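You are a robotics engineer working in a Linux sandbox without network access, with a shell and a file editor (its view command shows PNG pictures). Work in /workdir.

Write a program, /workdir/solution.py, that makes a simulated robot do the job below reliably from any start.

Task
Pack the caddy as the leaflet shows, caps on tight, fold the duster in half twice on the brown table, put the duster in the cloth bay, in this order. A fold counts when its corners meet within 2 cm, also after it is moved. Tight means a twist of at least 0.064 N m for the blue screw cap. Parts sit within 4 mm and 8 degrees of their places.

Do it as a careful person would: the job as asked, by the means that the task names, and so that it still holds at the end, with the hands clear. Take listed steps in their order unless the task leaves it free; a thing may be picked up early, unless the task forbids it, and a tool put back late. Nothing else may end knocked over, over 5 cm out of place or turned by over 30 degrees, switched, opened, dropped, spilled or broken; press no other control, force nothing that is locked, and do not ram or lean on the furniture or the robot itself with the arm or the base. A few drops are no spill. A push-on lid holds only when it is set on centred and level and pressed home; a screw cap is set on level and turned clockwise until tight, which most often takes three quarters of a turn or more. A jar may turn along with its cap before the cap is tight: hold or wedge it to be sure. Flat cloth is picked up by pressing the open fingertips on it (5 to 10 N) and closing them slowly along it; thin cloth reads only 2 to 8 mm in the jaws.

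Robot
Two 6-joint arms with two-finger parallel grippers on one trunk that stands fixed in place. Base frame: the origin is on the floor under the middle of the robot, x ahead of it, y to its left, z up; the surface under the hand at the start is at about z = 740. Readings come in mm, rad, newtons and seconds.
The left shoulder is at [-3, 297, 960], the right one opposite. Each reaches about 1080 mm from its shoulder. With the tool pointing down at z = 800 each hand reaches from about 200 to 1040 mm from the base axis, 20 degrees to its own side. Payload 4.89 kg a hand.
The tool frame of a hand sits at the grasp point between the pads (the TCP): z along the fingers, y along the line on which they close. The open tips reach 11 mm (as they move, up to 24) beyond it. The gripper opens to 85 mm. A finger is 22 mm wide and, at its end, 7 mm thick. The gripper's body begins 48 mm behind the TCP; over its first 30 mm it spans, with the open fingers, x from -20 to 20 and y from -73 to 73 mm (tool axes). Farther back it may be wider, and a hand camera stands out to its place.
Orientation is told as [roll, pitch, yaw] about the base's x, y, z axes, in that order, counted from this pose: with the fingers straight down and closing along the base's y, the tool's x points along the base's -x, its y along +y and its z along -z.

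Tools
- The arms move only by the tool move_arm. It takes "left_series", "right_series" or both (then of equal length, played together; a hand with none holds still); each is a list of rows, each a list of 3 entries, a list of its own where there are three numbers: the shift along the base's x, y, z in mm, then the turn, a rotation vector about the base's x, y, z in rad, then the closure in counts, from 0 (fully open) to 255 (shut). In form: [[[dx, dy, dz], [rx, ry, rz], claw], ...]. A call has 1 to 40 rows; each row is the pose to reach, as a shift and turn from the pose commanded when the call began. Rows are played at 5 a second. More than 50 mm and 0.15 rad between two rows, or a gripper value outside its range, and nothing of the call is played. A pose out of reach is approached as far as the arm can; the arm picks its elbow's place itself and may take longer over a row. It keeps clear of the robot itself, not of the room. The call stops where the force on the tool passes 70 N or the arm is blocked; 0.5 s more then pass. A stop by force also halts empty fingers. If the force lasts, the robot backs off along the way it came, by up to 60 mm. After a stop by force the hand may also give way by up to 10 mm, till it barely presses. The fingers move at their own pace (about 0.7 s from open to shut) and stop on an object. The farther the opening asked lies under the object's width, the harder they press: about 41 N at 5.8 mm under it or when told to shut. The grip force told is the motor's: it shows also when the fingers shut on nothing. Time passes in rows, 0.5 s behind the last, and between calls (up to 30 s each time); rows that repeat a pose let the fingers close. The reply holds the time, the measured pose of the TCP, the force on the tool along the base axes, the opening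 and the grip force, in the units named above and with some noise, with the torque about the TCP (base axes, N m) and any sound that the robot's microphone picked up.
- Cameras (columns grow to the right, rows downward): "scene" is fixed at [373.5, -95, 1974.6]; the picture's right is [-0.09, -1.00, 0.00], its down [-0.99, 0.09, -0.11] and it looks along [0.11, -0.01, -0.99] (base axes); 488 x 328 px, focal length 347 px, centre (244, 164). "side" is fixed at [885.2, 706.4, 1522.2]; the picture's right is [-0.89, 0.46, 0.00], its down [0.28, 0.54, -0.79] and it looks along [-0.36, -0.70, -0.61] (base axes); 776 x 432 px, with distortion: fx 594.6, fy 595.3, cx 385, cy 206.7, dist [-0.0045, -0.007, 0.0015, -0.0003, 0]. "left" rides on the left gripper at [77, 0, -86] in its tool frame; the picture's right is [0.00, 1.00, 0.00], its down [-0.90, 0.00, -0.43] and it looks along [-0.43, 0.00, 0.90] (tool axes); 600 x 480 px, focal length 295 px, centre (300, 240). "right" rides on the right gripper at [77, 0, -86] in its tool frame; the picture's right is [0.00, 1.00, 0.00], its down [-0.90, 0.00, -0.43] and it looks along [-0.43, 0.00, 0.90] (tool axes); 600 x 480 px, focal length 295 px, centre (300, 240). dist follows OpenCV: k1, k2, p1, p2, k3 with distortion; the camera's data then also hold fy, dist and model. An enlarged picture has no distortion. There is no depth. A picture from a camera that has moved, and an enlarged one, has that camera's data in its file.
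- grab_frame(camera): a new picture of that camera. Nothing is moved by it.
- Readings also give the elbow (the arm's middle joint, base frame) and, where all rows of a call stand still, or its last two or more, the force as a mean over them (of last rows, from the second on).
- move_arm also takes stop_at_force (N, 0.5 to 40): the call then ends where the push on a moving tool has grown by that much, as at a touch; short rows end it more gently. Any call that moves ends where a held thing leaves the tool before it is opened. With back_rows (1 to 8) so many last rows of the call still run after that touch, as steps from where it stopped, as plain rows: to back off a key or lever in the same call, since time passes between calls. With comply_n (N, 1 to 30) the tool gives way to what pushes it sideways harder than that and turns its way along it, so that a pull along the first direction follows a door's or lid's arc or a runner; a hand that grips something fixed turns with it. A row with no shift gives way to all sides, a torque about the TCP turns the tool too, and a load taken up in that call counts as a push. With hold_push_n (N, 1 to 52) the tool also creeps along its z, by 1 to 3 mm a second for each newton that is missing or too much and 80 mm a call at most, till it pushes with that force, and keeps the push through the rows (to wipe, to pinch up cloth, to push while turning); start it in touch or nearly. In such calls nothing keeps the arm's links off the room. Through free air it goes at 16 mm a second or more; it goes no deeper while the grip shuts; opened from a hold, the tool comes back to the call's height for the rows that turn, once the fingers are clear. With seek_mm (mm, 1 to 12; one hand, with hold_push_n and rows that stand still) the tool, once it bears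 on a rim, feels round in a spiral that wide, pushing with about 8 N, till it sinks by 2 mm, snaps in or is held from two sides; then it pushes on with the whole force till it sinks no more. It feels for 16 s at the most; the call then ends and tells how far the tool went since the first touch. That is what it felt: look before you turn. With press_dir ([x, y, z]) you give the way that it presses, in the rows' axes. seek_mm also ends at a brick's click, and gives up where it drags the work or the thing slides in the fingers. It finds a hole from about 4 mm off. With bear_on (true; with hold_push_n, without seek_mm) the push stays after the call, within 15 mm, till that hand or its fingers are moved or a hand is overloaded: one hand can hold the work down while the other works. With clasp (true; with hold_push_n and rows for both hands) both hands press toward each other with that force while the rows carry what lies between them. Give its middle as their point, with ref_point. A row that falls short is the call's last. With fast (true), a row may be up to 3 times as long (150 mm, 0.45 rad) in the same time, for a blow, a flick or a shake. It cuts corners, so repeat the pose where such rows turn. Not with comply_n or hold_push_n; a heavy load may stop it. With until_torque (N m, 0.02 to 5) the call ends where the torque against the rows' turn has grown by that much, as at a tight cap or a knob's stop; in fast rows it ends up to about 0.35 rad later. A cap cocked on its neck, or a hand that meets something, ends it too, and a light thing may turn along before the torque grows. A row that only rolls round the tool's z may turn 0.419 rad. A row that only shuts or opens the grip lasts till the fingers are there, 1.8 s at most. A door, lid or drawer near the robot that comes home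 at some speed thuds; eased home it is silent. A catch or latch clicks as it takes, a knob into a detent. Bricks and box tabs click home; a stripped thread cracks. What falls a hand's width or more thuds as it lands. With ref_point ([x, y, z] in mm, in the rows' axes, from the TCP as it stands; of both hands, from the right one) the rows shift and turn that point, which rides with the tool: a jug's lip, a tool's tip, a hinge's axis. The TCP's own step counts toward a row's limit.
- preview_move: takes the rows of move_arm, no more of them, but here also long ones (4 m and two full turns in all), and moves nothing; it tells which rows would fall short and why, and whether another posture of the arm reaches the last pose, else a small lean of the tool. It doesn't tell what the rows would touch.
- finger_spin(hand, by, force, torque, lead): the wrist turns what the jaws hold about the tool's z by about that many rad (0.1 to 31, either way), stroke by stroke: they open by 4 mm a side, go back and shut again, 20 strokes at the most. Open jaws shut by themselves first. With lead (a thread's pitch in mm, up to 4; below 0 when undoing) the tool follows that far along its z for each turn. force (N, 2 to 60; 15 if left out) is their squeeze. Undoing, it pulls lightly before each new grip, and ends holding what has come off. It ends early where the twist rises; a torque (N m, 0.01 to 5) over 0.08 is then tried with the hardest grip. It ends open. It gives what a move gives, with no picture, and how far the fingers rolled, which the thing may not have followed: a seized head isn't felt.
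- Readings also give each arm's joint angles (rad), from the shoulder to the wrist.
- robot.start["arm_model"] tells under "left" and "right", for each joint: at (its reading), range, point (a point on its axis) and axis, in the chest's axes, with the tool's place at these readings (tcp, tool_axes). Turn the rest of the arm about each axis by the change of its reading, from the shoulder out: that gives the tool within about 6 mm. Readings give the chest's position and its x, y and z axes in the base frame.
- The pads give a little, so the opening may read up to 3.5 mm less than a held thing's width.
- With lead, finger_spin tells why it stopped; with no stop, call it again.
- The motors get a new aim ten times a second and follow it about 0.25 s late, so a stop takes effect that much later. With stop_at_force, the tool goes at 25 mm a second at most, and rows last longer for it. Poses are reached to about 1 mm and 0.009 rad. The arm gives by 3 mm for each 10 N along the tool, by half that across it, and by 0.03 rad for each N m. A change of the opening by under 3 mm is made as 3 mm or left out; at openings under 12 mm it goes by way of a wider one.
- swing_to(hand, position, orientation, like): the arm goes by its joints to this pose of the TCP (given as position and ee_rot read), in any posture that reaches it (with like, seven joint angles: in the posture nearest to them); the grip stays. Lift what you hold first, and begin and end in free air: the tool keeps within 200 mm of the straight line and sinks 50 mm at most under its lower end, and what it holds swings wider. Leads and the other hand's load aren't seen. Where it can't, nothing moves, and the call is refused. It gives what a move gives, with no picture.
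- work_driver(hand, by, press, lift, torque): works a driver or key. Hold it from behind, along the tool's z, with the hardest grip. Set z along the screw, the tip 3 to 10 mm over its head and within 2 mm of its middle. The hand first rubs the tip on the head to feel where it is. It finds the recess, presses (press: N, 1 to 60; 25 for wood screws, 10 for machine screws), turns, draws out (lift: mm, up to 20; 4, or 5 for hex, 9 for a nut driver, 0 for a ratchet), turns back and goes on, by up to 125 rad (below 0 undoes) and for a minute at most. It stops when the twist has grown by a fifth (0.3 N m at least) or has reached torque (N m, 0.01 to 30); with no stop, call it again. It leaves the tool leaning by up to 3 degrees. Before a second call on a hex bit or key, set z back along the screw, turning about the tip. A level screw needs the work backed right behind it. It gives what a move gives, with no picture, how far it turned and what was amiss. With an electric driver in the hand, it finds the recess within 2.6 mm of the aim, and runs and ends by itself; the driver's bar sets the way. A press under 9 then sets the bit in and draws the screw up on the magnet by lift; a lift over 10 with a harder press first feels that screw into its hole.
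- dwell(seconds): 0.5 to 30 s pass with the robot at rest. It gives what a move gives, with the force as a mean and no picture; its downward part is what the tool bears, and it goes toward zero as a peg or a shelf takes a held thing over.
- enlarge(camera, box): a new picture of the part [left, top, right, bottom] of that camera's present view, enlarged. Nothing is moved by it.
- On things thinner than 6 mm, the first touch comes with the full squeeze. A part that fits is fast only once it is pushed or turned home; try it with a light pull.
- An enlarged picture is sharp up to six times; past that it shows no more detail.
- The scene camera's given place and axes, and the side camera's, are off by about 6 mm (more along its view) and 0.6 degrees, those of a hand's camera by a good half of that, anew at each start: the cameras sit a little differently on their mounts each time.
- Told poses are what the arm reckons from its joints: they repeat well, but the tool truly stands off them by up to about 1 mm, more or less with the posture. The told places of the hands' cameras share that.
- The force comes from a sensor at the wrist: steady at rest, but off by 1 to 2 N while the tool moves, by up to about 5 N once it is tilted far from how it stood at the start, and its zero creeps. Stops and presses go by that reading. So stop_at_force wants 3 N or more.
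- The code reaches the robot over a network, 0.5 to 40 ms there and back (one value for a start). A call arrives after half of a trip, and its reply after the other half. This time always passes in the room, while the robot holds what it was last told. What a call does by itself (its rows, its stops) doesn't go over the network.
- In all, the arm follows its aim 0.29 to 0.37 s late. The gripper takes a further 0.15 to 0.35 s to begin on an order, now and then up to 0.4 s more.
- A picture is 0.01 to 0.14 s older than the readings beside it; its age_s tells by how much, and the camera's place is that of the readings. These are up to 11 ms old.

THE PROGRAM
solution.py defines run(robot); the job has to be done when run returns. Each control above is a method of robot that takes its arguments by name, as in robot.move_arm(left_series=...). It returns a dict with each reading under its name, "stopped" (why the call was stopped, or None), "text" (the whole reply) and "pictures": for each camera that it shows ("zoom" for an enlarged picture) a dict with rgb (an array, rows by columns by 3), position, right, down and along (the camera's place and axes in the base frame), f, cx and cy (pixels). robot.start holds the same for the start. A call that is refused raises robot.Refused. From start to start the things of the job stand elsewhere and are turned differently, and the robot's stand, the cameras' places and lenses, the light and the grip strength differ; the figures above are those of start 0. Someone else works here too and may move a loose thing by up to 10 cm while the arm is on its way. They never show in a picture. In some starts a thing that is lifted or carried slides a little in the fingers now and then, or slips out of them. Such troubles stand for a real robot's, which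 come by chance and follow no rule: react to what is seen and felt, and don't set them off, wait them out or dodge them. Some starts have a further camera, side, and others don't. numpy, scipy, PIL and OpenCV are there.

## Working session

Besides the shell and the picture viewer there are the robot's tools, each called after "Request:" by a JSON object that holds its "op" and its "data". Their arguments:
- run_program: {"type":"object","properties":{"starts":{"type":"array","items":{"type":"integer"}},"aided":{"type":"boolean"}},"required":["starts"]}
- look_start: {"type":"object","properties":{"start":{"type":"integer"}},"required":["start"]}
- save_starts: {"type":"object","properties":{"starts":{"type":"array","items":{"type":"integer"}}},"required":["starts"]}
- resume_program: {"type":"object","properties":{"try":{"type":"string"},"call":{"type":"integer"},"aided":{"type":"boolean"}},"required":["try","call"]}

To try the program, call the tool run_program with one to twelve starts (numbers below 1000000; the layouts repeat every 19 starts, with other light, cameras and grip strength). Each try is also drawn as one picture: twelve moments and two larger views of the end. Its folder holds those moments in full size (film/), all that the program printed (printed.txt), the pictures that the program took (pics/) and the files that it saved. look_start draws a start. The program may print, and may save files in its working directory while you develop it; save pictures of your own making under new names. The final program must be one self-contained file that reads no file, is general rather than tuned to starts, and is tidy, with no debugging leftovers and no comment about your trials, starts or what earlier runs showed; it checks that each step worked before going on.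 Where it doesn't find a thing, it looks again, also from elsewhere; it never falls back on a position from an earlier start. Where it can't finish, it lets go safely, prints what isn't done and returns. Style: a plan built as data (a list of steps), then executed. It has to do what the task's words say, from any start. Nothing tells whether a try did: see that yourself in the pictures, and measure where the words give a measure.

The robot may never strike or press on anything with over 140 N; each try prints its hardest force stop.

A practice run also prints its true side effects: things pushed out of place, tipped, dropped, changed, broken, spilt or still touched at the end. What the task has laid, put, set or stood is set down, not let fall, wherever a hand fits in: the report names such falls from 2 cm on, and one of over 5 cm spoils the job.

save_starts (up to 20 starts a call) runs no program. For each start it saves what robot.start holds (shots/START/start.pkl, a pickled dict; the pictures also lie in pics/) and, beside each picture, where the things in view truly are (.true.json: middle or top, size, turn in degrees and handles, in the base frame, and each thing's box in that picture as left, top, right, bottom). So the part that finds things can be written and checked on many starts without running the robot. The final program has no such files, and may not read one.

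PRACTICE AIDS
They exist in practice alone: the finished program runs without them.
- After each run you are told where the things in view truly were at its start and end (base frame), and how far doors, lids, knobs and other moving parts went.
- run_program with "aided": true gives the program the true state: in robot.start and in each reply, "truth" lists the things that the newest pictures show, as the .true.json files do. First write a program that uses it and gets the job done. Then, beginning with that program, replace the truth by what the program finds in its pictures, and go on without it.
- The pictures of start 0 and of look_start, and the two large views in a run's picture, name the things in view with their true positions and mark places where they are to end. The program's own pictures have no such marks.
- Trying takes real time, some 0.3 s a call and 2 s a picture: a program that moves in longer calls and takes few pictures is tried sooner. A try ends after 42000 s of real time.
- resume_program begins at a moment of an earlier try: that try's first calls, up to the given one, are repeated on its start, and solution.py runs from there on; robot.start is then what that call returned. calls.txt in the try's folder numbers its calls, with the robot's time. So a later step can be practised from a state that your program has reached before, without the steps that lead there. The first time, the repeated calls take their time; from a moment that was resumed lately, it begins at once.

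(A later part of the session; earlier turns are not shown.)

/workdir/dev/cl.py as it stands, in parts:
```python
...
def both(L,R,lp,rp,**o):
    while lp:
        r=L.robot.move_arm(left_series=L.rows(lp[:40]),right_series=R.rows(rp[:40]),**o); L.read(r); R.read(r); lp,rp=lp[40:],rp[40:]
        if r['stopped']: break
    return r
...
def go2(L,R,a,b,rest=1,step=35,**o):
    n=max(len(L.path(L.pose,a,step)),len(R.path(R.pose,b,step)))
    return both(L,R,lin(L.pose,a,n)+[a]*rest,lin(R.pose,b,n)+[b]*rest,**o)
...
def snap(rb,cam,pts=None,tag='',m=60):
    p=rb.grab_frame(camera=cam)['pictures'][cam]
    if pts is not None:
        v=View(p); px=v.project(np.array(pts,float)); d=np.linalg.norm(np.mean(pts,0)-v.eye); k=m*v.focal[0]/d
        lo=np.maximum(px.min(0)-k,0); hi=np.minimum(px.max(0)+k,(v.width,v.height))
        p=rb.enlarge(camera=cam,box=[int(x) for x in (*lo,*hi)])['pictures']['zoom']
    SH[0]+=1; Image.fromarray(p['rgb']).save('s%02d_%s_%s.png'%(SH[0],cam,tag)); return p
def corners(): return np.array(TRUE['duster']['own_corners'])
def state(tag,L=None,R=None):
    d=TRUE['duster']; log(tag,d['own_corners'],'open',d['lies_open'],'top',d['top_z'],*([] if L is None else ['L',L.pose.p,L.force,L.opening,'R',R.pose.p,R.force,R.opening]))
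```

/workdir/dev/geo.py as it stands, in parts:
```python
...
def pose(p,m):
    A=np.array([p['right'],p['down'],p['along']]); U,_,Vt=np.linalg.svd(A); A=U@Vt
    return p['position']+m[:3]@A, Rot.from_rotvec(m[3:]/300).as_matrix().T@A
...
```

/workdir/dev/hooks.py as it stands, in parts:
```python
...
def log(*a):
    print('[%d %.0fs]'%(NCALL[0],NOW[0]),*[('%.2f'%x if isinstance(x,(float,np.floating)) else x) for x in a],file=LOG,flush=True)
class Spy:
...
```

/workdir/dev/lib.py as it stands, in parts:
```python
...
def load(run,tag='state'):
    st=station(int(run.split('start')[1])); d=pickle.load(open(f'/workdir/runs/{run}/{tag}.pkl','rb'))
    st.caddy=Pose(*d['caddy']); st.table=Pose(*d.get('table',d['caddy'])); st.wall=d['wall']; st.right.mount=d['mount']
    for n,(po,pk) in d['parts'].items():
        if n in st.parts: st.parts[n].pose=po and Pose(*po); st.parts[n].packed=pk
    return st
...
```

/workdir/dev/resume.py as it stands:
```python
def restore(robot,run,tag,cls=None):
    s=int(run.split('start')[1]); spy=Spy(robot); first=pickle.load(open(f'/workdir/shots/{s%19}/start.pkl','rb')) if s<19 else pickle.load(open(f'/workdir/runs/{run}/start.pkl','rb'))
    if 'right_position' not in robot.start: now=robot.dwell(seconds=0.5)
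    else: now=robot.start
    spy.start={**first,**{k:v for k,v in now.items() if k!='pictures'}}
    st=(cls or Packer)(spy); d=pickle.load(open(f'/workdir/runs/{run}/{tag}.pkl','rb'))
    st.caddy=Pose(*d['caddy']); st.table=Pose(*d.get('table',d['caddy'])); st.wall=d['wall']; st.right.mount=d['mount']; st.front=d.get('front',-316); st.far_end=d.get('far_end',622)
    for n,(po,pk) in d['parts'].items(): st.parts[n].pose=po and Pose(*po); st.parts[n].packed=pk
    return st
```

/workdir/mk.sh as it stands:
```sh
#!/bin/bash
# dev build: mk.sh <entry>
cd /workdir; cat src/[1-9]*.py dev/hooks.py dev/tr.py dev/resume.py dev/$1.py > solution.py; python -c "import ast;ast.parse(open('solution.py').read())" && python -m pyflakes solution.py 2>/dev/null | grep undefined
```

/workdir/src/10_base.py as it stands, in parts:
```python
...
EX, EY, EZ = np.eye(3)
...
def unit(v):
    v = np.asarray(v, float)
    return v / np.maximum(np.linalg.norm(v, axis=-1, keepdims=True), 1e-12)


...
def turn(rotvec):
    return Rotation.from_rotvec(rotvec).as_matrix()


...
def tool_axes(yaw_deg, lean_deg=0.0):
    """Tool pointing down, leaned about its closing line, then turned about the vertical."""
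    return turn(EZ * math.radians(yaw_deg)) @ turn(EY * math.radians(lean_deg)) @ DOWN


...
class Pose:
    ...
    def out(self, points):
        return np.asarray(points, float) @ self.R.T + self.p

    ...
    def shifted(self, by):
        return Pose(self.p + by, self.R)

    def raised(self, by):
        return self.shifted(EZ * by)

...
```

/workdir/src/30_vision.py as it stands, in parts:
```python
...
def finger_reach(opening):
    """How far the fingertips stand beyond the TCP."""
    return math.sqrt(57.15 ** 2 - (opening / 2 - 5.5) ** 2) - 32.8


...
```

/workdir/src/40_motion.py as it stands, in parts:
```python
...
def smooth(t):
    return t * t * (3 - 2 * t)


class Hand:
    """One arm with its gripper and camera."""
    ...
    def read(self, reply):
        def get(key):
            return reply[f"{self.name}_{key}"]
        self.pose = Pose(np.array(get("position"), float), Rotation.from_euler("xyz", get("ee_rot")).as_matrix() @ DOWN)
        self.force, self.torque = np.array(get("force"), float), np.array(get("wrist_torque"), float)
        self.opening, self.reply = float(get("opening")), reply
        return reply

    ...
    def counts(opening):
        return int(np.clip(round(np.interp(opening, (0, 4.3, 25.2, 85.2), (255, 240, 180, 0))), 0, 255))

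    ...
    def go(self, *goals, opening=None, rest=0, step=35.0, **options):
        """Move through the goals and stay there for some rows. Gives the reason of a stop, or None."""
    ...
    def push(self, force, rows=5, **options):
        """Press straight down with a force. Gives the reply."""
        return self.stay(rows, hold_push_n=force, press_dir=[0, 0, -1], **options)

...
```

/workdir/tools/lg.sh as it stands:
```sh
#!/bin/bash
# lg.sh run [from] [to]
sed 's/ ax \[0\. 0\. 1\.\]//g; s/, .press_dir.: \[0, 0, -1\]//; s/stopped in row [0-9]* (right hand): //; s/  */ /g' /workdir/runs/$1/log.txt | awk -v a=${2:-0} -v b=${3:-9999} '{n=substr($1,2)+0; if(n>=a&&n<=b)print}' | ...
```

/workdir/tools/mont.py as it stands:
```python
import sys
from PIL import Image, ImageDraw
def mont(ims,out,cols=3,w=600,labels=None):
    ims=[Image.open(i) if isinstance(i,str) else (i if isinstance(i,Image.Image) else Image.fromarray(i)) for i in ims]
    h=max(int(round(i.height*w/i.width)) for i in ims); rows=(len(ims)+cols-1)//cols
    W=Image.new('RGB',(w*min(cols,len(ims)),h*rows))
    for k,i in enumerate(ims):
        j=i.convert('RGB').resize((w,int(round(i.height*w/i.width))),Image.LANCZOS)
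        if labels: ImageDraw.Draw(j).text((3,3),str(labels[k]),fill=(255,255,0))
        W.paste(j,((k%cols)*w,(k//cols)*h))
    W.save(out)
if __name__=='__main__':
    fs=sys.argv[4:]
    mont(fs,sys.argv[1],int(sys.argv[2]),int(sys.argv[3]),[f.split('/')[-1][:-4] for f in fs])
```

```bash
cd /workdir; for s in 4 7 1 5; do echo; tools/lg.sh 014_start$s | sed 's/\.0\b//g' | grep -v move_arm.*hold_push; done; python tools/mont.py view/a.png 8 250 runs/014_start4/s*.png runs/014_start7/s*.png runs/014_start5/s*.png; python tools/mont.py view/b.png 4 500 runs/014_start{4,7,5}/s0{2,3,5,7}*.png
```

```text
[0 0s] VAR 30 3 14 0 35 10
[0 0s] start [[504, 251, 742], [503, -72, 741], [826, -80, 741], [827, 243, 741]] open 1.00 top 743.00
[4 12s] pressed [[504, 251, 742], [503, -72, 741], [826, -80, 741], [827, 243, 741]] open 1.00 top 743.00 L [814.8 229.5 765. ] [-0.7 0. 8. ] 29.90 R [814.9 -65.7 764.5] [-1.6 -0.9 7.5] 
[9 23s] closed [[518, 250, 742], [517, -73, 741], [816, -77, 741], [815, 240, 741]] open 0.98 top 753.00 L [814.8 229.1 765.5] [-1.4 0.3 6.2] 2.50 R [814.6 -65. 765.4] [-1.7 -0.8 6.3] 1.
[12 25s] e [[517, 251, 742], [519, -73, 741], [783, -73, 802], [779, 242, 811]] open 0.86 top 822.00 L [777. 231. 834.5] [ 0.5 -0.8 -0.6] 2.50 R [777.4 -65.3 834.4] [-0.8 0. -1.7] 1.40
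[15 28s] f [[517, 251, 742], [519, -73, 741], [594, -68, 833], [587, 246, 840]] open 0.45 top 850.00 L [575.6 235.1 861.1] [-1.4 0. -1.1] 2.50 R [574.7 -60.7 860.8] [-0.6 -1.5 -1. ] 1.40
[18 30s] g [[521, 250, 742], [522, -74, 741], [529, -66, 747], [522, 247, 750]] open 0.50 top 759.00 L [507.4 236.6 769.6] [-1.7 0.3 -2. ] 2.50 R [507.5 -57.6 769.9] [-0.3 -2.1 -0.5] 1.4
[21 33s] open [[518, 250, 741], [521, -73, 741], [529, -60, 759], [522, 240, 764]] open 0.54 top 766.00 L [507.6 236.6 769.5] [-1.8 -0.1 -1.1] 24.50 R [507.8 -57.6 769.6] [-0.8 -1.7 -0.8
[24 35s] released [[518, 250, 741], [520, -73, 741], [481, -69, 747], [501, 248, 754]] open 0.58 top 755.00 L [455.3 237.7 842.8] [-1.4 0.1 -1.9] 24.50 R [456. -56.7 843.5] [-1. -1.8 -1.

[0 0s] VAR 30 -7 14 0 35 10
[0 0s] start [[368, 249, 742], [367, -74, 741], [690, -82, 741], [691, 241, 741]] open 1.00 top 743.00
[4 12s] pressed [[368, 249, 742], [367, -74, 741], [690, -82, 741], [691, 241, 741]] open 1.00 top 742.00 L [668.6 227.1 764.8] [-1.4 0. 6.7] 30.50 R [668.2 -67.2 764.4] [-1.4 -0.3 6.9] 
[9 23s] closed [[386, 252, 742], [380, -72, 741], [677, -80, 740], [680, 241, 741]] open 0.97 top 753.00 L [668.9 226.2 765.3] [-1.2 -0.2 6.7] 1.70 R [668.9 -66.8 764.9] [-1.2 1.8 7.7] 3
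[12 25s] e [[386, 254, 742], [382, -70, 741], [635, -80, 805], [662, 221, 799]] open 0.83 top 821.00 L [633.7 229.1 835.5] [ 0.1 -0.6 -0.9] 1.70 R [632.9 -66.8 835.3] [ 0.2 -0.1 -0.7] 2.
[15 28s] f [[386, 254, 742], [382, -70, 741], [461, -78, 832], [486, 222, 835]] open 0.45 top 848.00 L [444.8 233.3 860.3] [ 1.1 -1.1 -0.2] 1.70 R [444.8 -62.5 860.8] [0.6 0.6 0. ] 2.40
[16 30s] move_arm {} -> ["left hand out of reach, approached as far as the arm can: row 5 (row 5: the arm would meet the robot's body; short by 7 mm and 0 rad)"] [387.4 -60.5 802.6] F [0.1 0.5 0.7] Tz 0.02 
[18 30s] g [[386, 254, 742], [382, -70, 741], [407, -76, 775], [434, 222, 786]] open 0.44 top 798.00 L [391.3 234.1 809.4] [ 0.4 -1. -0.5] 1.70 R [387.4 -60.5 802.6] [0.1 0.5 0.7] 2.40
[21 32s] open [[386, 254, 742], [382, -69, 741], [428, -62, 747], [422, 237, 763]] open 0.45 top 764.00 L [391.4 234.1 809.5] [ 0.4 -1.1 -0.4] 24.50 R [387.4 -60.4 802.5] [0. 0.5 0.5] 24
[22 34s] move_arm {} -> ["left hand out of reach, approached as far as the arm can: row 1 (row 1: the arm would meet the robot's body; short by 14 mm and 0 rad)"] [380. -60.4 813.7] F [ 0. 0.2 -0.1] Tz 0.03
[24 34s] released [[386, 254, 742], [382, -69, 741], [428, -62, 747], [422, 237, 763]] open 0.45 top 764.00 L [391.4 234.1 809.4] [ 0.5 -1.1 -0.3] 24.50 R [380. -60.4 813.7] [ 0. 0.2 -0.

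[0 0s] VAR 20 2 14 0 0 8
[0 0s] start [[439, 253, 742], [410, -69, 741], [731, -105, 741], [760, 216, 741]] open 1.00 top 743.00
[4 13s] pressed [[439, 253, 742], [410, -69, 741], [731, -105, 741], [760, 216, 741]] open 1.00 top 743.00 L [750.8 203. 765.8] [-1.6 0.6 8.1] 20.70 R [724.4 -90.1 764.7] [-1.3 -0.9 8.4]
[9 26s] closed [[445, 252, 742], [416, -70, 741], [733, -105, 741], [763, 216, 741]] open 1.00 top 742.00 L [750.8 202.8 765.8] [0.6 0.4 7. ] 1.50 R [724.5 -90.1 764.6] [-1.4 -0.6 6.9] 0
[10 28s] move_arm {} -> the held thing left the tool; the commanded pose is now the measured one [712.5 -88.7 806.6] F [ 0.3 0.1 -0.1] Tz 0.00 w 0.00
[12 28s] e [[445, 252, 742], [416, -70, 741], [737, -105, 741], [765, 216, 741]] open 1.00 top 743.00 L [737.8 203.9 805.6] [ 0.2 -0.2 -0.4] 0.00 R [712.5 -88.7 806.6] [ 0.3 0.1 -0.1] 0.

[0 0s] VAR 44 10 14 0 35 10
[0 0s] start [[392, 204, 742], [411, -119, 741], [733, -107, 741], [715, 215, 741]] open 1.00 top 743.00
[4 12s] pressed [[392, 204, 742], [411, -119, 741], [733, -107, 741], [715, 215, 741]] open 1.00 top 743.00 L [703.9 200.3 763.6] [-0.6 0.5 8.3] 44.60 R [721.3 -93.5 764.4] [-0.2 -1.8 5.
[9 22s] closed [[411, 205, 741], [429, -118, 741], [724, -103, 741], [705, 211, 741]] open 0.97 top 753.00 L [703.9 200.4 766.1] [-0.8 -1.7 6.9] 4.30 R [721.3 -93.5 766.6] [0.9 0.5 6. ] 
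[12 24s] e [[411, 205, 742], [429, -118, 741], [686, -105, 808], [668, 210, 811]] open 0.85 top 823.00 L [665.9 199.7 835. ] [ 0. -0.7 0. ] 2.60 R [682.8 -94.9 835.3] [ 0.4 0.8 -0.5] 2.6
[15 27s] f [[411, 205, 742], [430, -118, 741], [495, -111, 836], [475, 203, 840]] open 0.45 top 850.00 L [463.8 191.9 860.8] [ 0.7 -1.2 0. ] 2.60 R [ 481. -101.9 860.7] [ 3. -0.4 -1.5] 2
[18 29s] g [[414, 205, 741], [429, -118, 741], [431, -113, 747], [411, 201, 750]] open 0.48 top 763.00 L [397.5 190. 769.6] [ 0. -0.8 0.4] 2.60 R [ 414.2 -104.2 769.7] [ 3.2 -0.9 -0.6] 2
[21 32s] open [[413, 205, 742], [429, -118, 741], [421, -100, 775], [410, 193, 766]] open 0.56 top 775.00 L [397.3 190. 769.7] [ 0.3 -0.7 1. ] 23.80 R [ 414.3 -104.2 770. ] [ 3.6 -1.1 0.
[24 34s] released [[413, 205, 742], [429, -118, 741], [394, -111, 756], [392, 200, 755]] open 0.58 top 756.00 L [346.1 187.1 843.1] [ 0.5 -1.1 -0.3] 24.10 R [ 362.3 -106.5 842.8] [ 2.9 -
```

View /workdir/view/b.png

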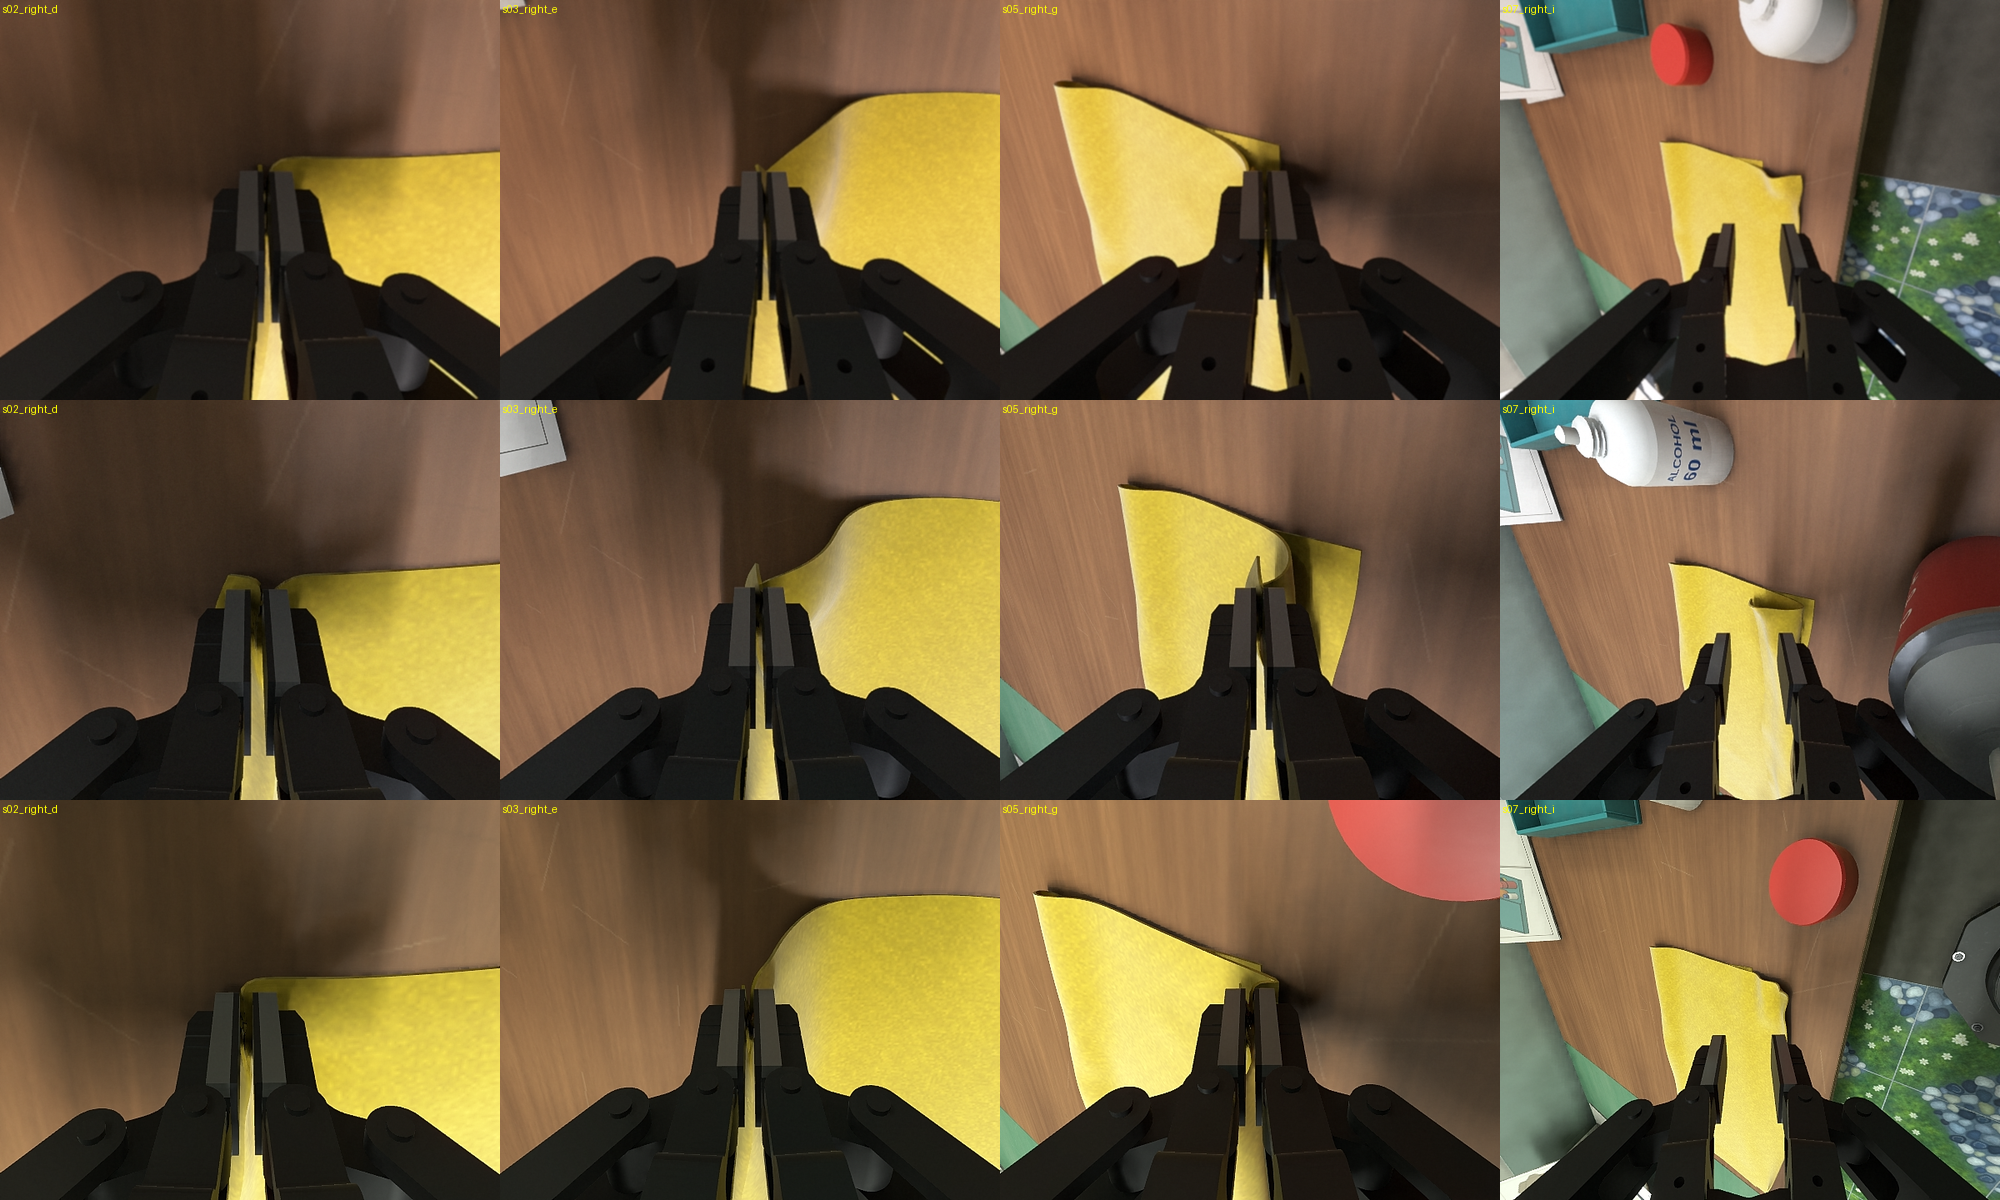

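```bash
cd /workdir; cat > dev/d3.py <<'E'
exec(open('/workdir/dev/cl.py').read())
#          W, e, lat, lean0, lean1, zend, short, wopen, sweep, sweeprise
VAR={ 665:(36,4,14,0,0,10,34,24,45,0), 529:(36,4,14,0,0,16,34,16,45,0), 585:(36,4,14,0,15,8,34,24,45,10), 563:(36,4,14,0,0,6,34,40,55,4)}
def run(robot):
    rb=Spy(robot); L,R=Hand(rb,'left'),Hand(rb,'right'); c=corners()  # NL, NR, FR, FL
    v=VAR[min(VAR,key=lambda k:abs(k-c[:,0].mean()))]; W,e,lat,l0,l1,zend,short,wopen,sweep,srise=v; log('VAR',v)
    state('start')
    ex=unit((c[2]+c[3]-c[0]-c[1])*(1,1,0)); ey=np.cross(EZ,ex); yaw=math.degrees(math.atan2(ex[1],ex[0]))
    pl=c[3]+ex*(e-W/2)-ey*lat; pr=c[2]+ex*(e-W/2)+ey*lat; pl[2]=pr[2]=740
    def tool(p,side,lean,w):
        Rm=turn(-ey*math.radians(lean))@tool_axes(yaw+90*side); return Pose(p-Rm[:,2]*finger_reach(w),Rm)
    A=tool(pl,-1,l0,W); B=tool(pr,1,l0,W)
    L.claw=R.claw=L.counts(W)
    go2(L,R,L.pose.raised(1100-L.pose.p[2]),R.pose.raised(1100-R.pose.p[2]),step=45,rest=0)
    go2(L,R,A.raised(300),B.raised(300),step=45,rest=0)
    go2(L,R,A.raised(8),B.raised(8),rest=2)
    both(L,R,[L.pose]*6,[R.pose]*6,hold_push_n=7); state('pressed',L,R)
    rows=[[(-ex*min(i/9,1)*(W/2-1)).tolist(),[0,0,0],int(k)] for i,k in enumerate(np.r_[np.linspace(L.claw,255,10),255,255])]
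    r=rb.move_arm(left_series=rows,right_series=rows,hold_push_n=7); L.read(r); R.read(r); L.claw=R.claw=255
    pl=pl-ex*(W/2-1); pr=pr-ex*(W/2-1)
    snap(rb,'right',[pr],'d',60); state('closed',L,R)
    D=323+e-W-short
    ts=np.linspace(0,1,24)[1:]
    def arc(p0,side,t):
        s=D*smooth(t); z=100*math.sin(math.pi*t)**.9+zend*t
        return tool(p0+EZ*z-ex*s,side,l0+(l1-l0)*smooth(t),2)
    for part,tag in((ts,'g'),):
        both(L,R,[arc(pl,-1,t) for t in part],[arc(pr,1,t) for t in part]); snap(rb,'right',[R.pose.out(EZ*24)],tag,70); state(tag,L,R)
    L.claw=R.claw=L.counts(wopen); both(L,R,[L.pose]*5,[R.pose]*5); snap(rb,'right',[R.pose.out(EZ*24)],'h',70); state('open',L,R)
    go2(L,R,L.pose.shifted(-ex*sweep+EZ*srise),R.pose.shifted(-ex*sweep+EZ*srise),step=8); snap(rb,'right',[R.pose.out(EZ*24)],'h2',70); state('swept',L,R)
    go2(L,R,L.pose.shifted(EZ*90+ex*90),R.pose.shifted(EZ*90+ex*90)); snap(rb,'right',None,'i');snap(rb,'left',None,'i'); state('released',L,R)
E
./mk.sh d3
```

```text
(no output)
```

Request:
{"op": "run_program", "data": {"starts": [4,7,1,5], "aided": true}}

```text
start 4: the program ran to its end; ended at 29 s after 19 calls; force stops 0; side effects: none; picture: runs/015_start4/film.png
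truly, at the start (base frame, mm): dropper bottle middle [474.0, -166.0, 785.0], turned 12.0 degrees; red spray can middle [602.0, -267.0, 793.0], turned -123.0 degrees; dust blower middle [589.0, -367.0, 796.0], turned -97.0 degrees; polish jar middle [593.0, -482.0, 764.0], turned -112.0 degrees; swab tube middle [577.0, -556.0, 778.0], turned -37.0 degrees; soft dusting brush middle [494.0, -460.0, 759.0], turned 0.0 degrees; stiff flux brush middle [530.0, -460.0, 759.0], turned 0.0 degrees; blue screw cap middle [538.0, -230.0, 750.0], turned 104.0 degrees; red snap cap middle [593.0, -157.0, 755.0], turned -96.0 degrees; green push cap middle [526.0, -328.0, 748.0], turned -92.0 degrees; duster middle [669.0, 82.0, 741.0], its own corners [[504.0, 251.0, 742.0], [503.0, -72.0, 741.0], [826.0, -80.0, 741.0], [827.0, 243.0, 741.0]], 100% lying open; brown table top [794.0, -170.0, 740.0], turned -90.0 degrees; cloth bay top [759.0, -283.0, 746.0], turned -90.0 degrees; brush rest middle [513.0, -445.0, 749.0], turned -90.0 degrees; teal caddy middle [759.0, -360.0, 766.0], turned -90.0 degrees
truly, at the end (base frame, mm): dropper bottle middle [474.0, -166.0, 785.0], turned 12.0 degrees; red spray can middle [602.0, -267.0, 793.0], turned -123.0 degrees; dust blower middle [589.0, -367.0, 796.0], turned -97.0 degrees; polish jar middle [593.0, -482.0, 764.0], turned -112.0 degrees; swab tube middle [577.0, -556.0, 778.0], turned -37.0 degrees; soft dusting brush middle [494.0, -460.0, 759.0], turned 0.0 degrees; stiff flux brush middle [530.0, -460.0, 759.0], turned 0.0 degrees; blue screw cap middle [538.0, -230.0, 750.0], turned 104.0 degrees; red snap cap middle [593.0, -157.0, 755.0], turned -96.0 degrees; green push cap middle [526.0, -328.0, 748.0], turned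 -92.0 degrees; duster middle [569.0, 83.0, 742.0], its own corners [[514.0, 254.0, 742.0], [482.0, -67.0, 741.0], [468.0, -60.0, 751.0], [516.0, 250.0, 755.0]], 54% lying open; brown table top [794.0, -170.0, 740.0], turned -90.0 degrees; cloth bay top [759.0, -283.0, 746.0], turned -90.0 degrees; label middle [702.0, 375.0, 815.0], turned -90.0 degrees; wire reel middle [554.0, 395.0, 750.0], turned -90.0 degrees; label feeder middle [745.0, 375.0, 777.0], turned -90.0 degrees

start 7: the program ran to its end; ended at 28 s after 19 calls; force stops 0; side effects: none; picture: runs/015_start7/film.png
truly, at the start (base frame, mm): dropper bottle middle [461.0, -157.0, 785.0], turned -103.0 degrees; red spray can middle [311.0, -93.0, 793.0], turned 116.0 degrees; dust blower middle [427.0, -336.0, 796.0], turned -159.0 degrees; polish jar middle [452.0, -419.0, 764.0], turned -75.0 degrees; swab tube middle [486.0, -579.0, 778.0], turned 178.0 degrees; soft dusting brush middle [340.0, -473.0, 759.0], turned -8.0 degrees; stiff flux brush middle [376.0, -478.0, 759.0], turned -8.0 degrees; blue screw cap middle [468.0, -216.0, 750.0], turned -124.0 degrees; red snap cap middle [345.0, -271.0, 755.0], turned 174.0 degrees; green push cap middle [337.0, -332.0, 748.0], turned 151.0 degrees; duster middle [533.0, 80.0, 741.0], its own corners [[368.0, 249.0, 742.0], [367.0, -74.0, 741.0], [690.0, -82.0, 741.0], [691.0, 241.0, 741.0]], 100% lying open; brown table top [644.0, -170.0, 740.0], turned -90.0 degrees; cloth bay top [609.0, -283.0, 746.0], turned -90.0 degrees; brush rest middle [361.0, -461.0, 749.0], turned -98.0 degrees; teal caddy middle [609.0, -360.0, 766.0], turned -90.0 degrees; cleaning kit leaflet middle [830.0, -310.0, 873.0], turned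 -89.0 degrees
truly, at the end (base frame, mm): dropper bottle middle [461.0, -157.0, 785.0], turned -103.0 degrees; red spray can middle [311.0, -93.0, 793.0], turned 116.0 degrees; dust blower middle [427.0, -336.0, 796.0], turned -159.0 degrees; polish jar middle [452.0, -419.0, 764.0], turned -75.0 degrees; swab tube middle [486.0, -579.0, 778.0], turned 178.0 degrees; soft dusting brush middle [340.0, -473.0, 759.0], turned -8.0 degrees; stiff flux brush middle [376.0, -478.0, 759.0], turned -8.0 degrees; blue screw cap middle [468.0, -216.0, 750.0], turned -124.0 degrees; red snap cap middle [345.0, -271.0, 755.0], turned 174.0 degrees; green push cap middle [337.0, -332.0, 748.0], turned 151.0 degrees; duster middle [443.0, 83.0, 742.0], its own corners [[372.0, 249.0, 741.0], [373.0, -75.0, 741.0], [365.0, -71.0, 756.0], [375.0, 246.0, 756.0]], 54% lying open; brown table top [644.0, -170.0, 740.0], turned -90.0 degrees; cloth bay top [609.0, -283.0, 746.0], turned -90.0 degrees; label middle [552.0, 375.0, 815.0], turned -90.0 degrees; wire reel middle [404.0, 395.0, 750.0], turned -90.0 degrees; label feeder middle [595.0, 375.0, 777.0], turned -90.0 degrees

start 1: the program ran to its end; ended at 30 s after 19 calls; force stops 0; side effects: none; picture: runs/015_start1/film.png
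truly, at the start (base frame, mm): dropper bottle middle [515.0, -220.0, 785.0], turned 104.0 degrees; red spray can middle [499.0, -285.0, 793.0], turned -97.0 degrees; dust blower middle [504.0, -374.0, 796.0], turned -99.0 degrees; polish jar middle [503.0, -467.0, 764.0], turned -89.0 degrees; swab tube middle [515.0, -548.0, 778.0], turned -178.0 degrees; soft dusting brush middle [380.0, -454.0, 759.0], turned 5.0 degrees; stiff flux brush middle [416.0, -451.0, 759.0], turned 5.0 degrees; blue screw cap middle [461.0, -177.0, 750.0], turned -1.0 degrees; red snap cap middle [403.0, -265.0, 755.0], turned -92.0 degrees; green push cap middle [402.0, -334.0, 748.0], turned 150.0 degrees; duster middle [589.0, 70.0, 741.0], its own corners [[439.0, 253.0, 742.0], [410.0, -69.0, 741.0], [731.0, -105.0, 741.0], [760.0, 216.0, 741.0]], 100% lying open; brown table top [694.0, -170.0, 740.0], turned -90.0 degrees; cloth bay top [659.0, -283.0, 746.0], turned -90.0 degrees; brush rest middle [397.0, -438.0, 749.0], turned -85.0 degrees; teal caddy middle [659.0, -360.0, 766.0], turned -90.0 degrees; label middle [602.0, 375.0, 815.0], turned -90.0 degrees
truly, at the end (base frame, mm): dropper bottle middle [515.0, -220.0, 785.0], turned 104.0 degrees; red spray can middle [499.0, -285.0, 793.0], turned -97.0 degrees; dust blower middle [504.0, -374.0, 796.0], turned -99.0 degrees; polish jar middle [503.0, -467.0, 764.0], turned -89.0 degrees; swab tube middle [515.0, -548.0, 778.0], turned -178.0 degrees; soft dusting brush middle [380.0, -454.0, 759.0], turned 5.0 degrees; stiff flux brush middle [416.0, -451.0, 759.0], turned 5.0 degrees; blue screw cap middle [461.0, -177.0, 750.0], turned -1.0 degrees; red snap cap middle [403.0, -265.0, 755.0], turned -92.0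 degrees; green push cap middle [402.0, -334.0, 748.0], turned 150.0 degrees; duster middle [486.0, 84.0, 742.0], its own corners [[429.0, 254.0, 741.0], [396.0, -63.0, 741.0], [387.0, -60.0, 750.0], [441.0, 250.0, 756.0]], 53% lying open; brown table top [694.0, -170.0, 740.0], turned -90.0 degrees; cloth bay top [659.0, -283.0, 746.0], turned -90.0 degrees; label middle [602.0, 375.0, 815.0], turned -90.0 degrees; wire reel middle [454.0, 395.0, 750.0], turned -90.0 degrees; label feeder middle [645.0, 375.0, 777.0], turned -90.0 degrees

start 5: the program ran to its end; ended at 29 s after 19 calls; force stops 0; side effects: none; picture: runs/015_start5/film.png
truly, at the start (base frame, mm): dropper bottle middle [490.0, -253.0, 785.0], turned -91.0 degrees; red spray can middle [410.0, -316.0, 793.0], turned -112.0 degrees; dust blower middle [463.0, -393.0, 796.0], turned -94.0 degrees; polish jar middle [505.0, -501.0, 764.0], turned -76.0 degrees; swab tube middle [474.0, -586.0, 778.0], turned 179.0 degrees; soft dusting brush middle [390.0, -510.0, 759.0], turned -2.0 degrees; stiff flux brush middle [426.0, -512.0, 759.0], turned -2.0 degrees; blue screw cap middle [426.0, -248.0, 750.0], turned 37.0 degrees; red snap cap middle [378.0, -186.0, 755.0], turned -165.0 degrees; green push cap middle [385.0, -390.0, 748.0], turned -117.0 degrees; duster middle [568.0, 45.0, 741.0], its own corners [[392.0, 204.0, 742.0], [411.0, -119.0, 741.0], [733.0, -107.0, 741.0], [715.0, 215.0, 741.0]], 100% lying open; brown table top [694.0, -220.0, 740.0], turned -90.0 degrees; cloth bay top [659.0, -333.0, 746.0], turned -90.0 degrees; brush rest middle [410.0, -496.0, 749.0], turned -92.0 degrees; teal caddy middle [659.0, -410.0, 766.0], turned -90.0 degrees
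truly, at the end (base frame, mm): dropper bottle middle [490.0, -253.0, 785.0], turned -91.0 degrees; red spray can middle [410.0, -316.0, 793.0], turned -112.0 degrees; dust blower middle [463.0, -393.0, 796.0], turned -94.0 degrees; polish jar middle [505.0, -501.0, 764.0], turned -76.0 degrees; swab tube middle [474.0, -586.0, 778.0], turned 179.0 degrees; soft dusting brush middle [390.0, -510.0, 759.0], turned -2.0 degrees; stiff flux brush middle [426.0, -512.0, 759.0], turned -2.0 degrees; blue screw cap middle [426.0, -248.0, 750.0], turned 37.0 degrees; red snap cap middle [378.0, -186.0, 755.0], turned -165.0 degrees; green push cap middle [385.0, -390.0, 748.0], turned -117.0 degrees; duster middle [490.0, 42.0, 742.0], its own corners [[409.0, 205.0, 742.0], [419.0, -116.0, 741.0], [414.0, -115.0, 750.0], [417.0, 201.0, 754.0]], 53% lying open; brown table top [694.0, -220.0, 740.0], turned -90.0 degrees; cloth bay top [659.0, -333.0, 746.0], turned -90.0 degrees; wire reel middle [454.0, 345.0, 750.0], turned -90.0 degrees; label middle [602.0, 325.0, 815.0], turned -90.0 degrees; label feeder middle [645.0, 325.0, 777.0], turned -90.0 degrees
truly, parts that move: mailer right inner wall turns from 90 (shut) to 0 (open) degrees: 0 at the start, 0 to 0 on the way, 0 at the end
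```

```bash
cd /workdir; for s in 4 7 1 5; do echo; W=170 tools/lg.sh 015_start$s | sed 's/\.0\b//g' | grep -v 'move_arm.*hold_push\|pressed'; done; python tools/mont.py view/b.png 5 400 runs/015_start{4,7,1,5}/s0{2,3,4,5,6}*.png
```

```text
[0 0s] VAR (36, 4, 14, 0, 0, 10, 34, 24, 45, 0)
[0 0s] start [[504, 251, 742], [503, -72, 741], [826, -80, 741], [827, 243, 741]] open 1.00 top 743.00
[7 16s] closed [[509, 251, 742], [508, -73, 741], [800, -76, 741], [798, 240, 742]] open 0.96 top 754.00 L [797.1 229.6 765.5] [ 2. -0.9 7.2] 2.50
[10 21s] g [[512, 252, 742], [505, -68, 741], [538, -71, 744], [538, 247, 747]] open 0.48 top 759.00 L [537.3 236.8 770.5] [ 0.3 -0.2 0.2] 2.50 R 
[13 23s] open [[511, 251, 742], [505, -70, 741], [549, -67, 745], [540, 246, 755]] open 0.48 top 755.00 L [537.3 236.8 770.5] [ 0.2 -0.4 0.3] 24.5
[16 26s] swept [[514, 254, 741], [482, -67, 741], [490, -63, 762], [509, 251, 746]] open 0.53 top 763.00 L [492.6 237.5 771.1] [ 0.8 -0.1 0. ] 24.
[19 28s] released [[514, 254, 742], [482, -67, 741], [468, -60, 751], [516, 250, 755]] open 0.54 top 755.00 L [582. 235.1 860.7] [-0.2 -0.1 -0.2] 

[0 0s] VAR (36, 4, 14, 0, 0, 16, 34, 16, 45, 0)
[0 0s] start [[368, 249, 742], [367, -74, 741], [690, -82, 741], [691, 241, 741]] open 1.00 top 743.00
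[7 15s] closed [[373, 249, 742], [372, -75, 741], [661, -79, 741], [661, 238, 742]] open 0.96 top 754.00 L [660.8 227.6 765.3] [ 1.8 -0.1 6.6] 2.4
[10 21s] g [[373, 249, 742], [373, -75, 741], [402, -73, 753], [402, 245, 753]] open 0.48 top 765.00 L [401.7 234.1 777.1] [ 0.8 -0.4 1. ] 2.40 R 
[13 23s] open [[372, 249, 742], [373, -75, 741], [409, -72, 745], [405, 245, 754]] open 0.48 top 762.00 L [400.7 234.1 776.9] [ 0.1 -1. 0.2] 16.30
[16 26s] swept [[372, 249, 741], [373, -75, 741], [363, -71, 755], [368, 246, 751]] open 0.55 top 755.00 L [356. 235. 776.2] [ 0.6 0.7 -0.9] 16.30
[19 28s] released [[372, 249, 741], [373, -75, 741], [365, -71, 756], [375, 246, 756]] open 0.54 top 756.00 L [445.5 233. 866.6] [-0.3 -0.5 -1.3] 

[0 0s] VAR (36, 4, 14, 0, 15, 8, 34, 24, 45, 10)
[0 0s] start [[439, 253, 742], [410, -69, 741], [731, -105, 741], [760, 216, 741]] open 1.00 top 743.00
[7 16s] closed [[444, 252, 742], [415, -70, 741], [704, -99, 741], [731, 216, 741]] open 0.96 top 753.00 L [729.2 205.2 765.7] [ 2. -0.4 7.2] 2.20
[10 22s] g [[444, 252, 742], [415, -65, 741], [447, -69, 743], [472, 246, 744]] open 0.48 top 757.00 L [464.5 235.3 767.6] [ 0.9 -0.4 -0.7] 2.20 R
[13 24s] open [[436, 253, 741], [408, -64, 741], [438, -68, 752], [472, 246, 751]] open 0.48 top 760.00 L [464.4 235.4 768.6] [ 1.2 -0.1 2.7] 23.7
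[16 27s] swept [[429, 254, 741], [396, -63, 741], [393, -60, 759], [441, 250, 756]] open 0.53 top 759.00 L [420. 240.4 777.5] [ 1. -0.1 -0.9] 23.7
[19 30s] released [[429, 254, 741], [396, -63, 741], [387, -60, 750], [441, 250, 756]] open 0.53 top 756.00 L [509.2 230.3 867.6] [ 0.8 0.3 -1.2] 

[0 0s] VAR (36, 4, 14, 0, 0, 6, 34, 40, 55, 4)
[0 0s] start [[392, 204, 742], [411, -119, 741], [733, -107, 741], [715, 215, 741]] open 1.00 top 743.00
[7 15s] closed [[396, 205, 742], [415, -118, 741], [705, -105, 741], [687, 210, 741]] open 0.96 top 753.00 L [685.1 199.7 765.8] [2. 0.4 6.3] 4.30
[10 20s] g [[398, 204, 742], [417, -119, 741], [445, -114, 742], [427, 201, 743]] open 0.49 top 756.00 L [427. 190.9 767.5] [-0.2 0.1 0.6] 2.30 R 
[13 23s] open [[408, 205, 742], [429, -118, 741], [434, -116, 756], [423, 200, 756]] open 0.52 top 756.00 L [426.9 190.9 767.5] [-0.1 0.3 0.3] 39.
[16 26s] swept [[409, 205, 742], [419, -116, 741], [411, -114, 745], [417, 201, 754]] open 0.53 top 757.00 L [372.6 189. 770.9] [0.1 0.2 0.2] 39.3
[19 28s] released [[409, 205, 742], [419, -116, 741], [414, -115, 750], [417, 201, 754]] open 0.53 top 757.00 L [461.9 192.5 861.3] [-0.5 0. 0.2] 
```

View /workdir/view/b.png

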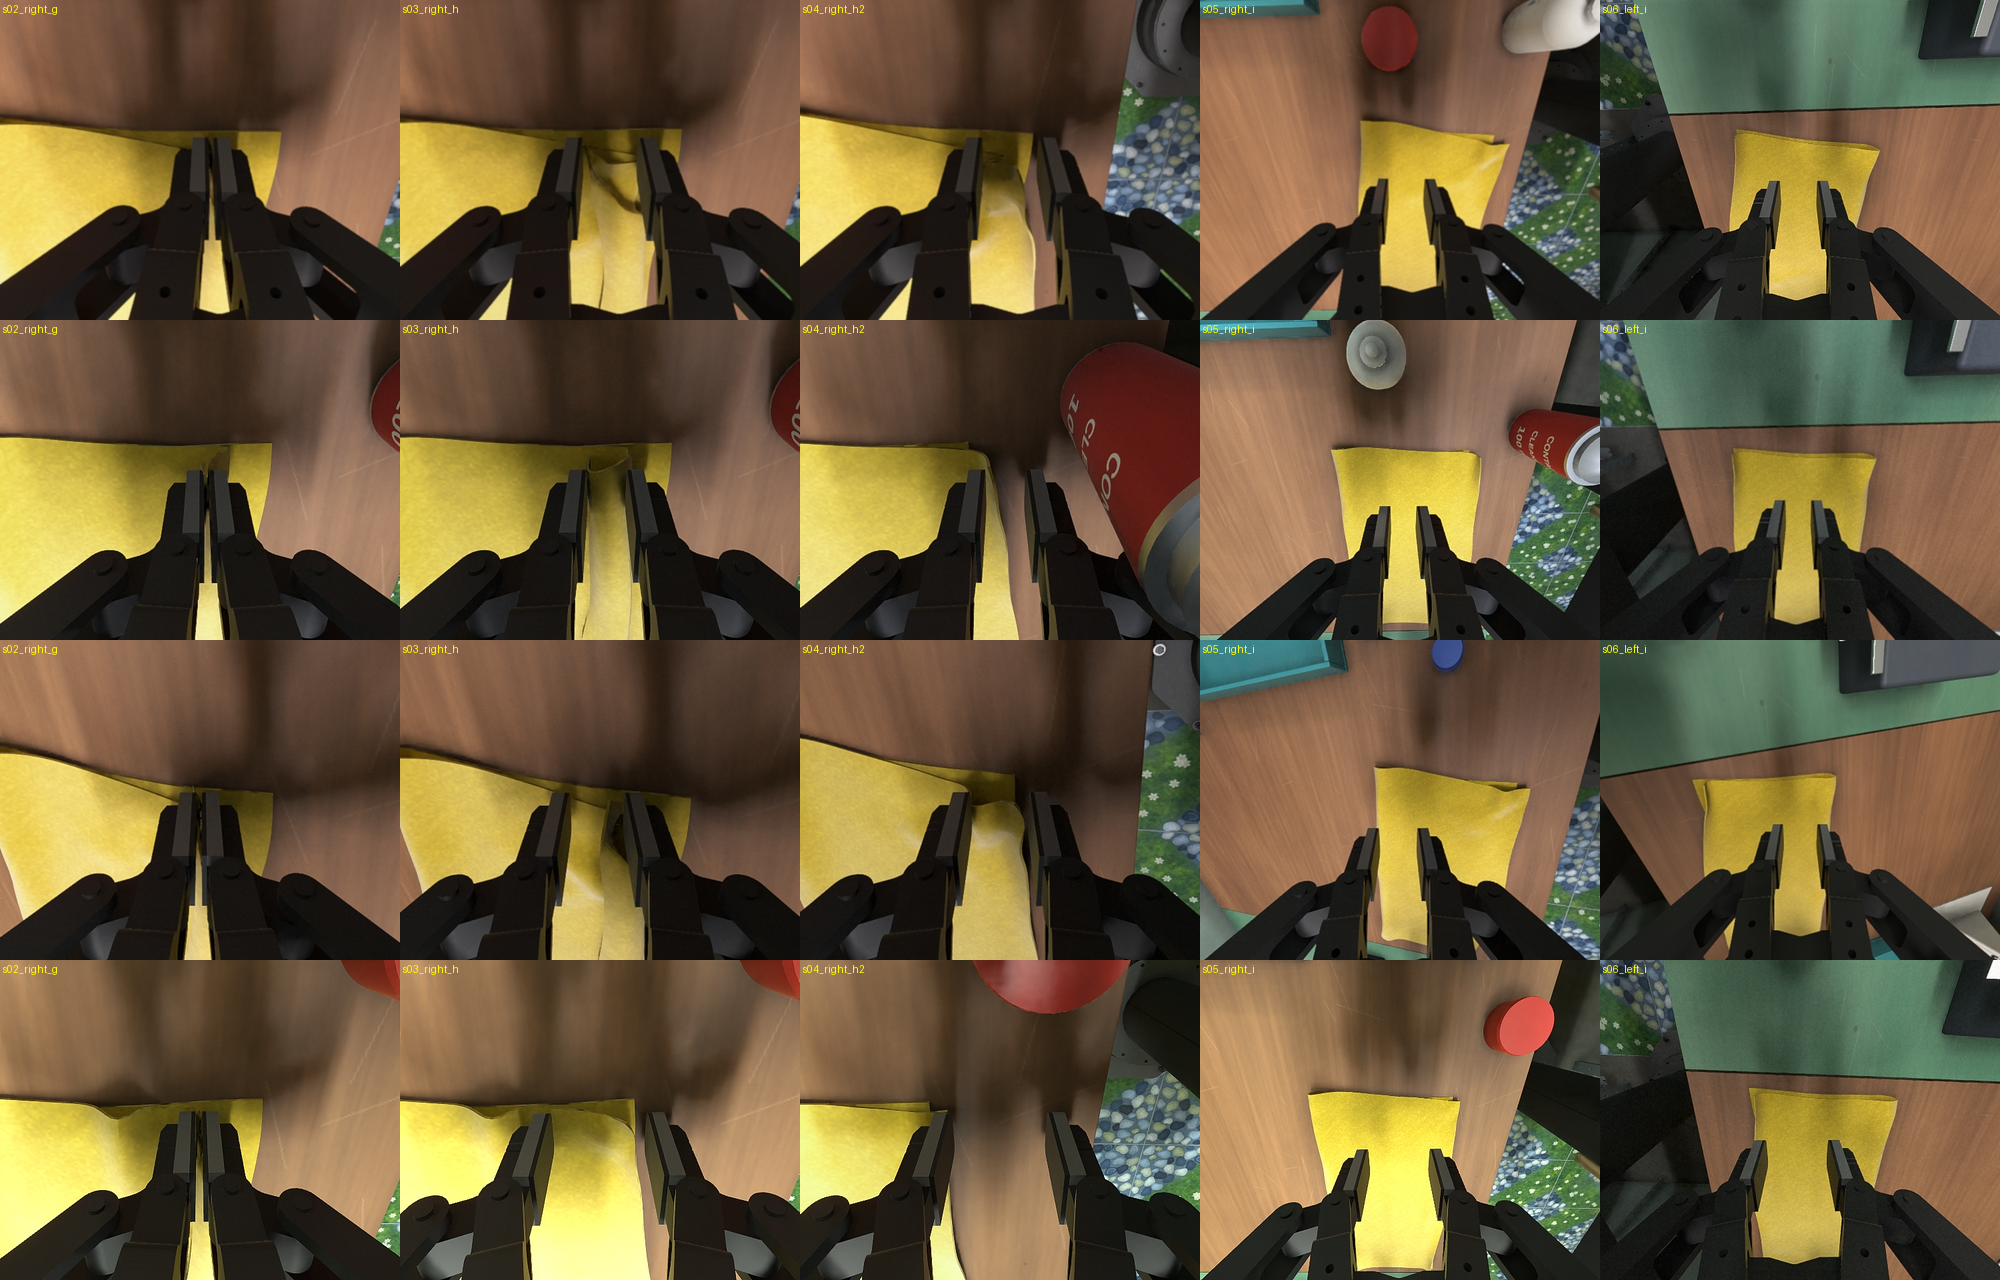

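```bash
cd /workdir; cat >> dev/cl.py <<'E'
def resumed(robot,s):
    rb=Spy(robot); first=pickle.load(open(f'/workdir/shots/{s%19}/start.pkl','rb'))
    now=rb.dwell(seconds=0.5); rb.start={**first,**{k:v for k,v in now.items() if k!='pictures'}}
    rb.grab_frame(camera='right')
    return rb,Hand(rb,'left'),Hand(rb,'right')
def tipto(p,R,w): return Pose(np.array(p,float)-R[:,2]*finger_reach(w),R)
E
cat > dev/d4.py <<'E'
exec(open('/workdir/dev/cl.py').read())
def run(robot):
    rb,L,R=resumed(robot,7); state('start'); c=corners()
    snap(rb,'left',[c[3]],'a',50)
    rb.dwell(seconds=5); rb.grab_frame(camera='left'); state('dwell')
    Rm=L.pose.R
    for d,f in ((8,8),(20,25)):
        p=np.r_[c[3,:2]+(d,-10),740]
        L.go(tipto(p+EZ*40,Rm,0),opening=0,rest=2); L.go(tipto(p+EZ*8,Rm,0),step=10); L.push(f,10); rb.grab_frame(camera='left'); state('pressed',L,R)
        L.go(tipto(p+EZ*60+EX*30,Rm,0),rest=3); snap(rb,'left',[c[3]],'b',50); state('after',L,R)
    R.go(R.pose.raised(100))
    L.go(tipto(np.r_[c[3,:2]+(60,-20),790],tool_axes(-90,-40),0),rest=2); snap(rb,'left',[c[3]],'c',50);
E
./mk.sh d4
```

```text
(no output)
```

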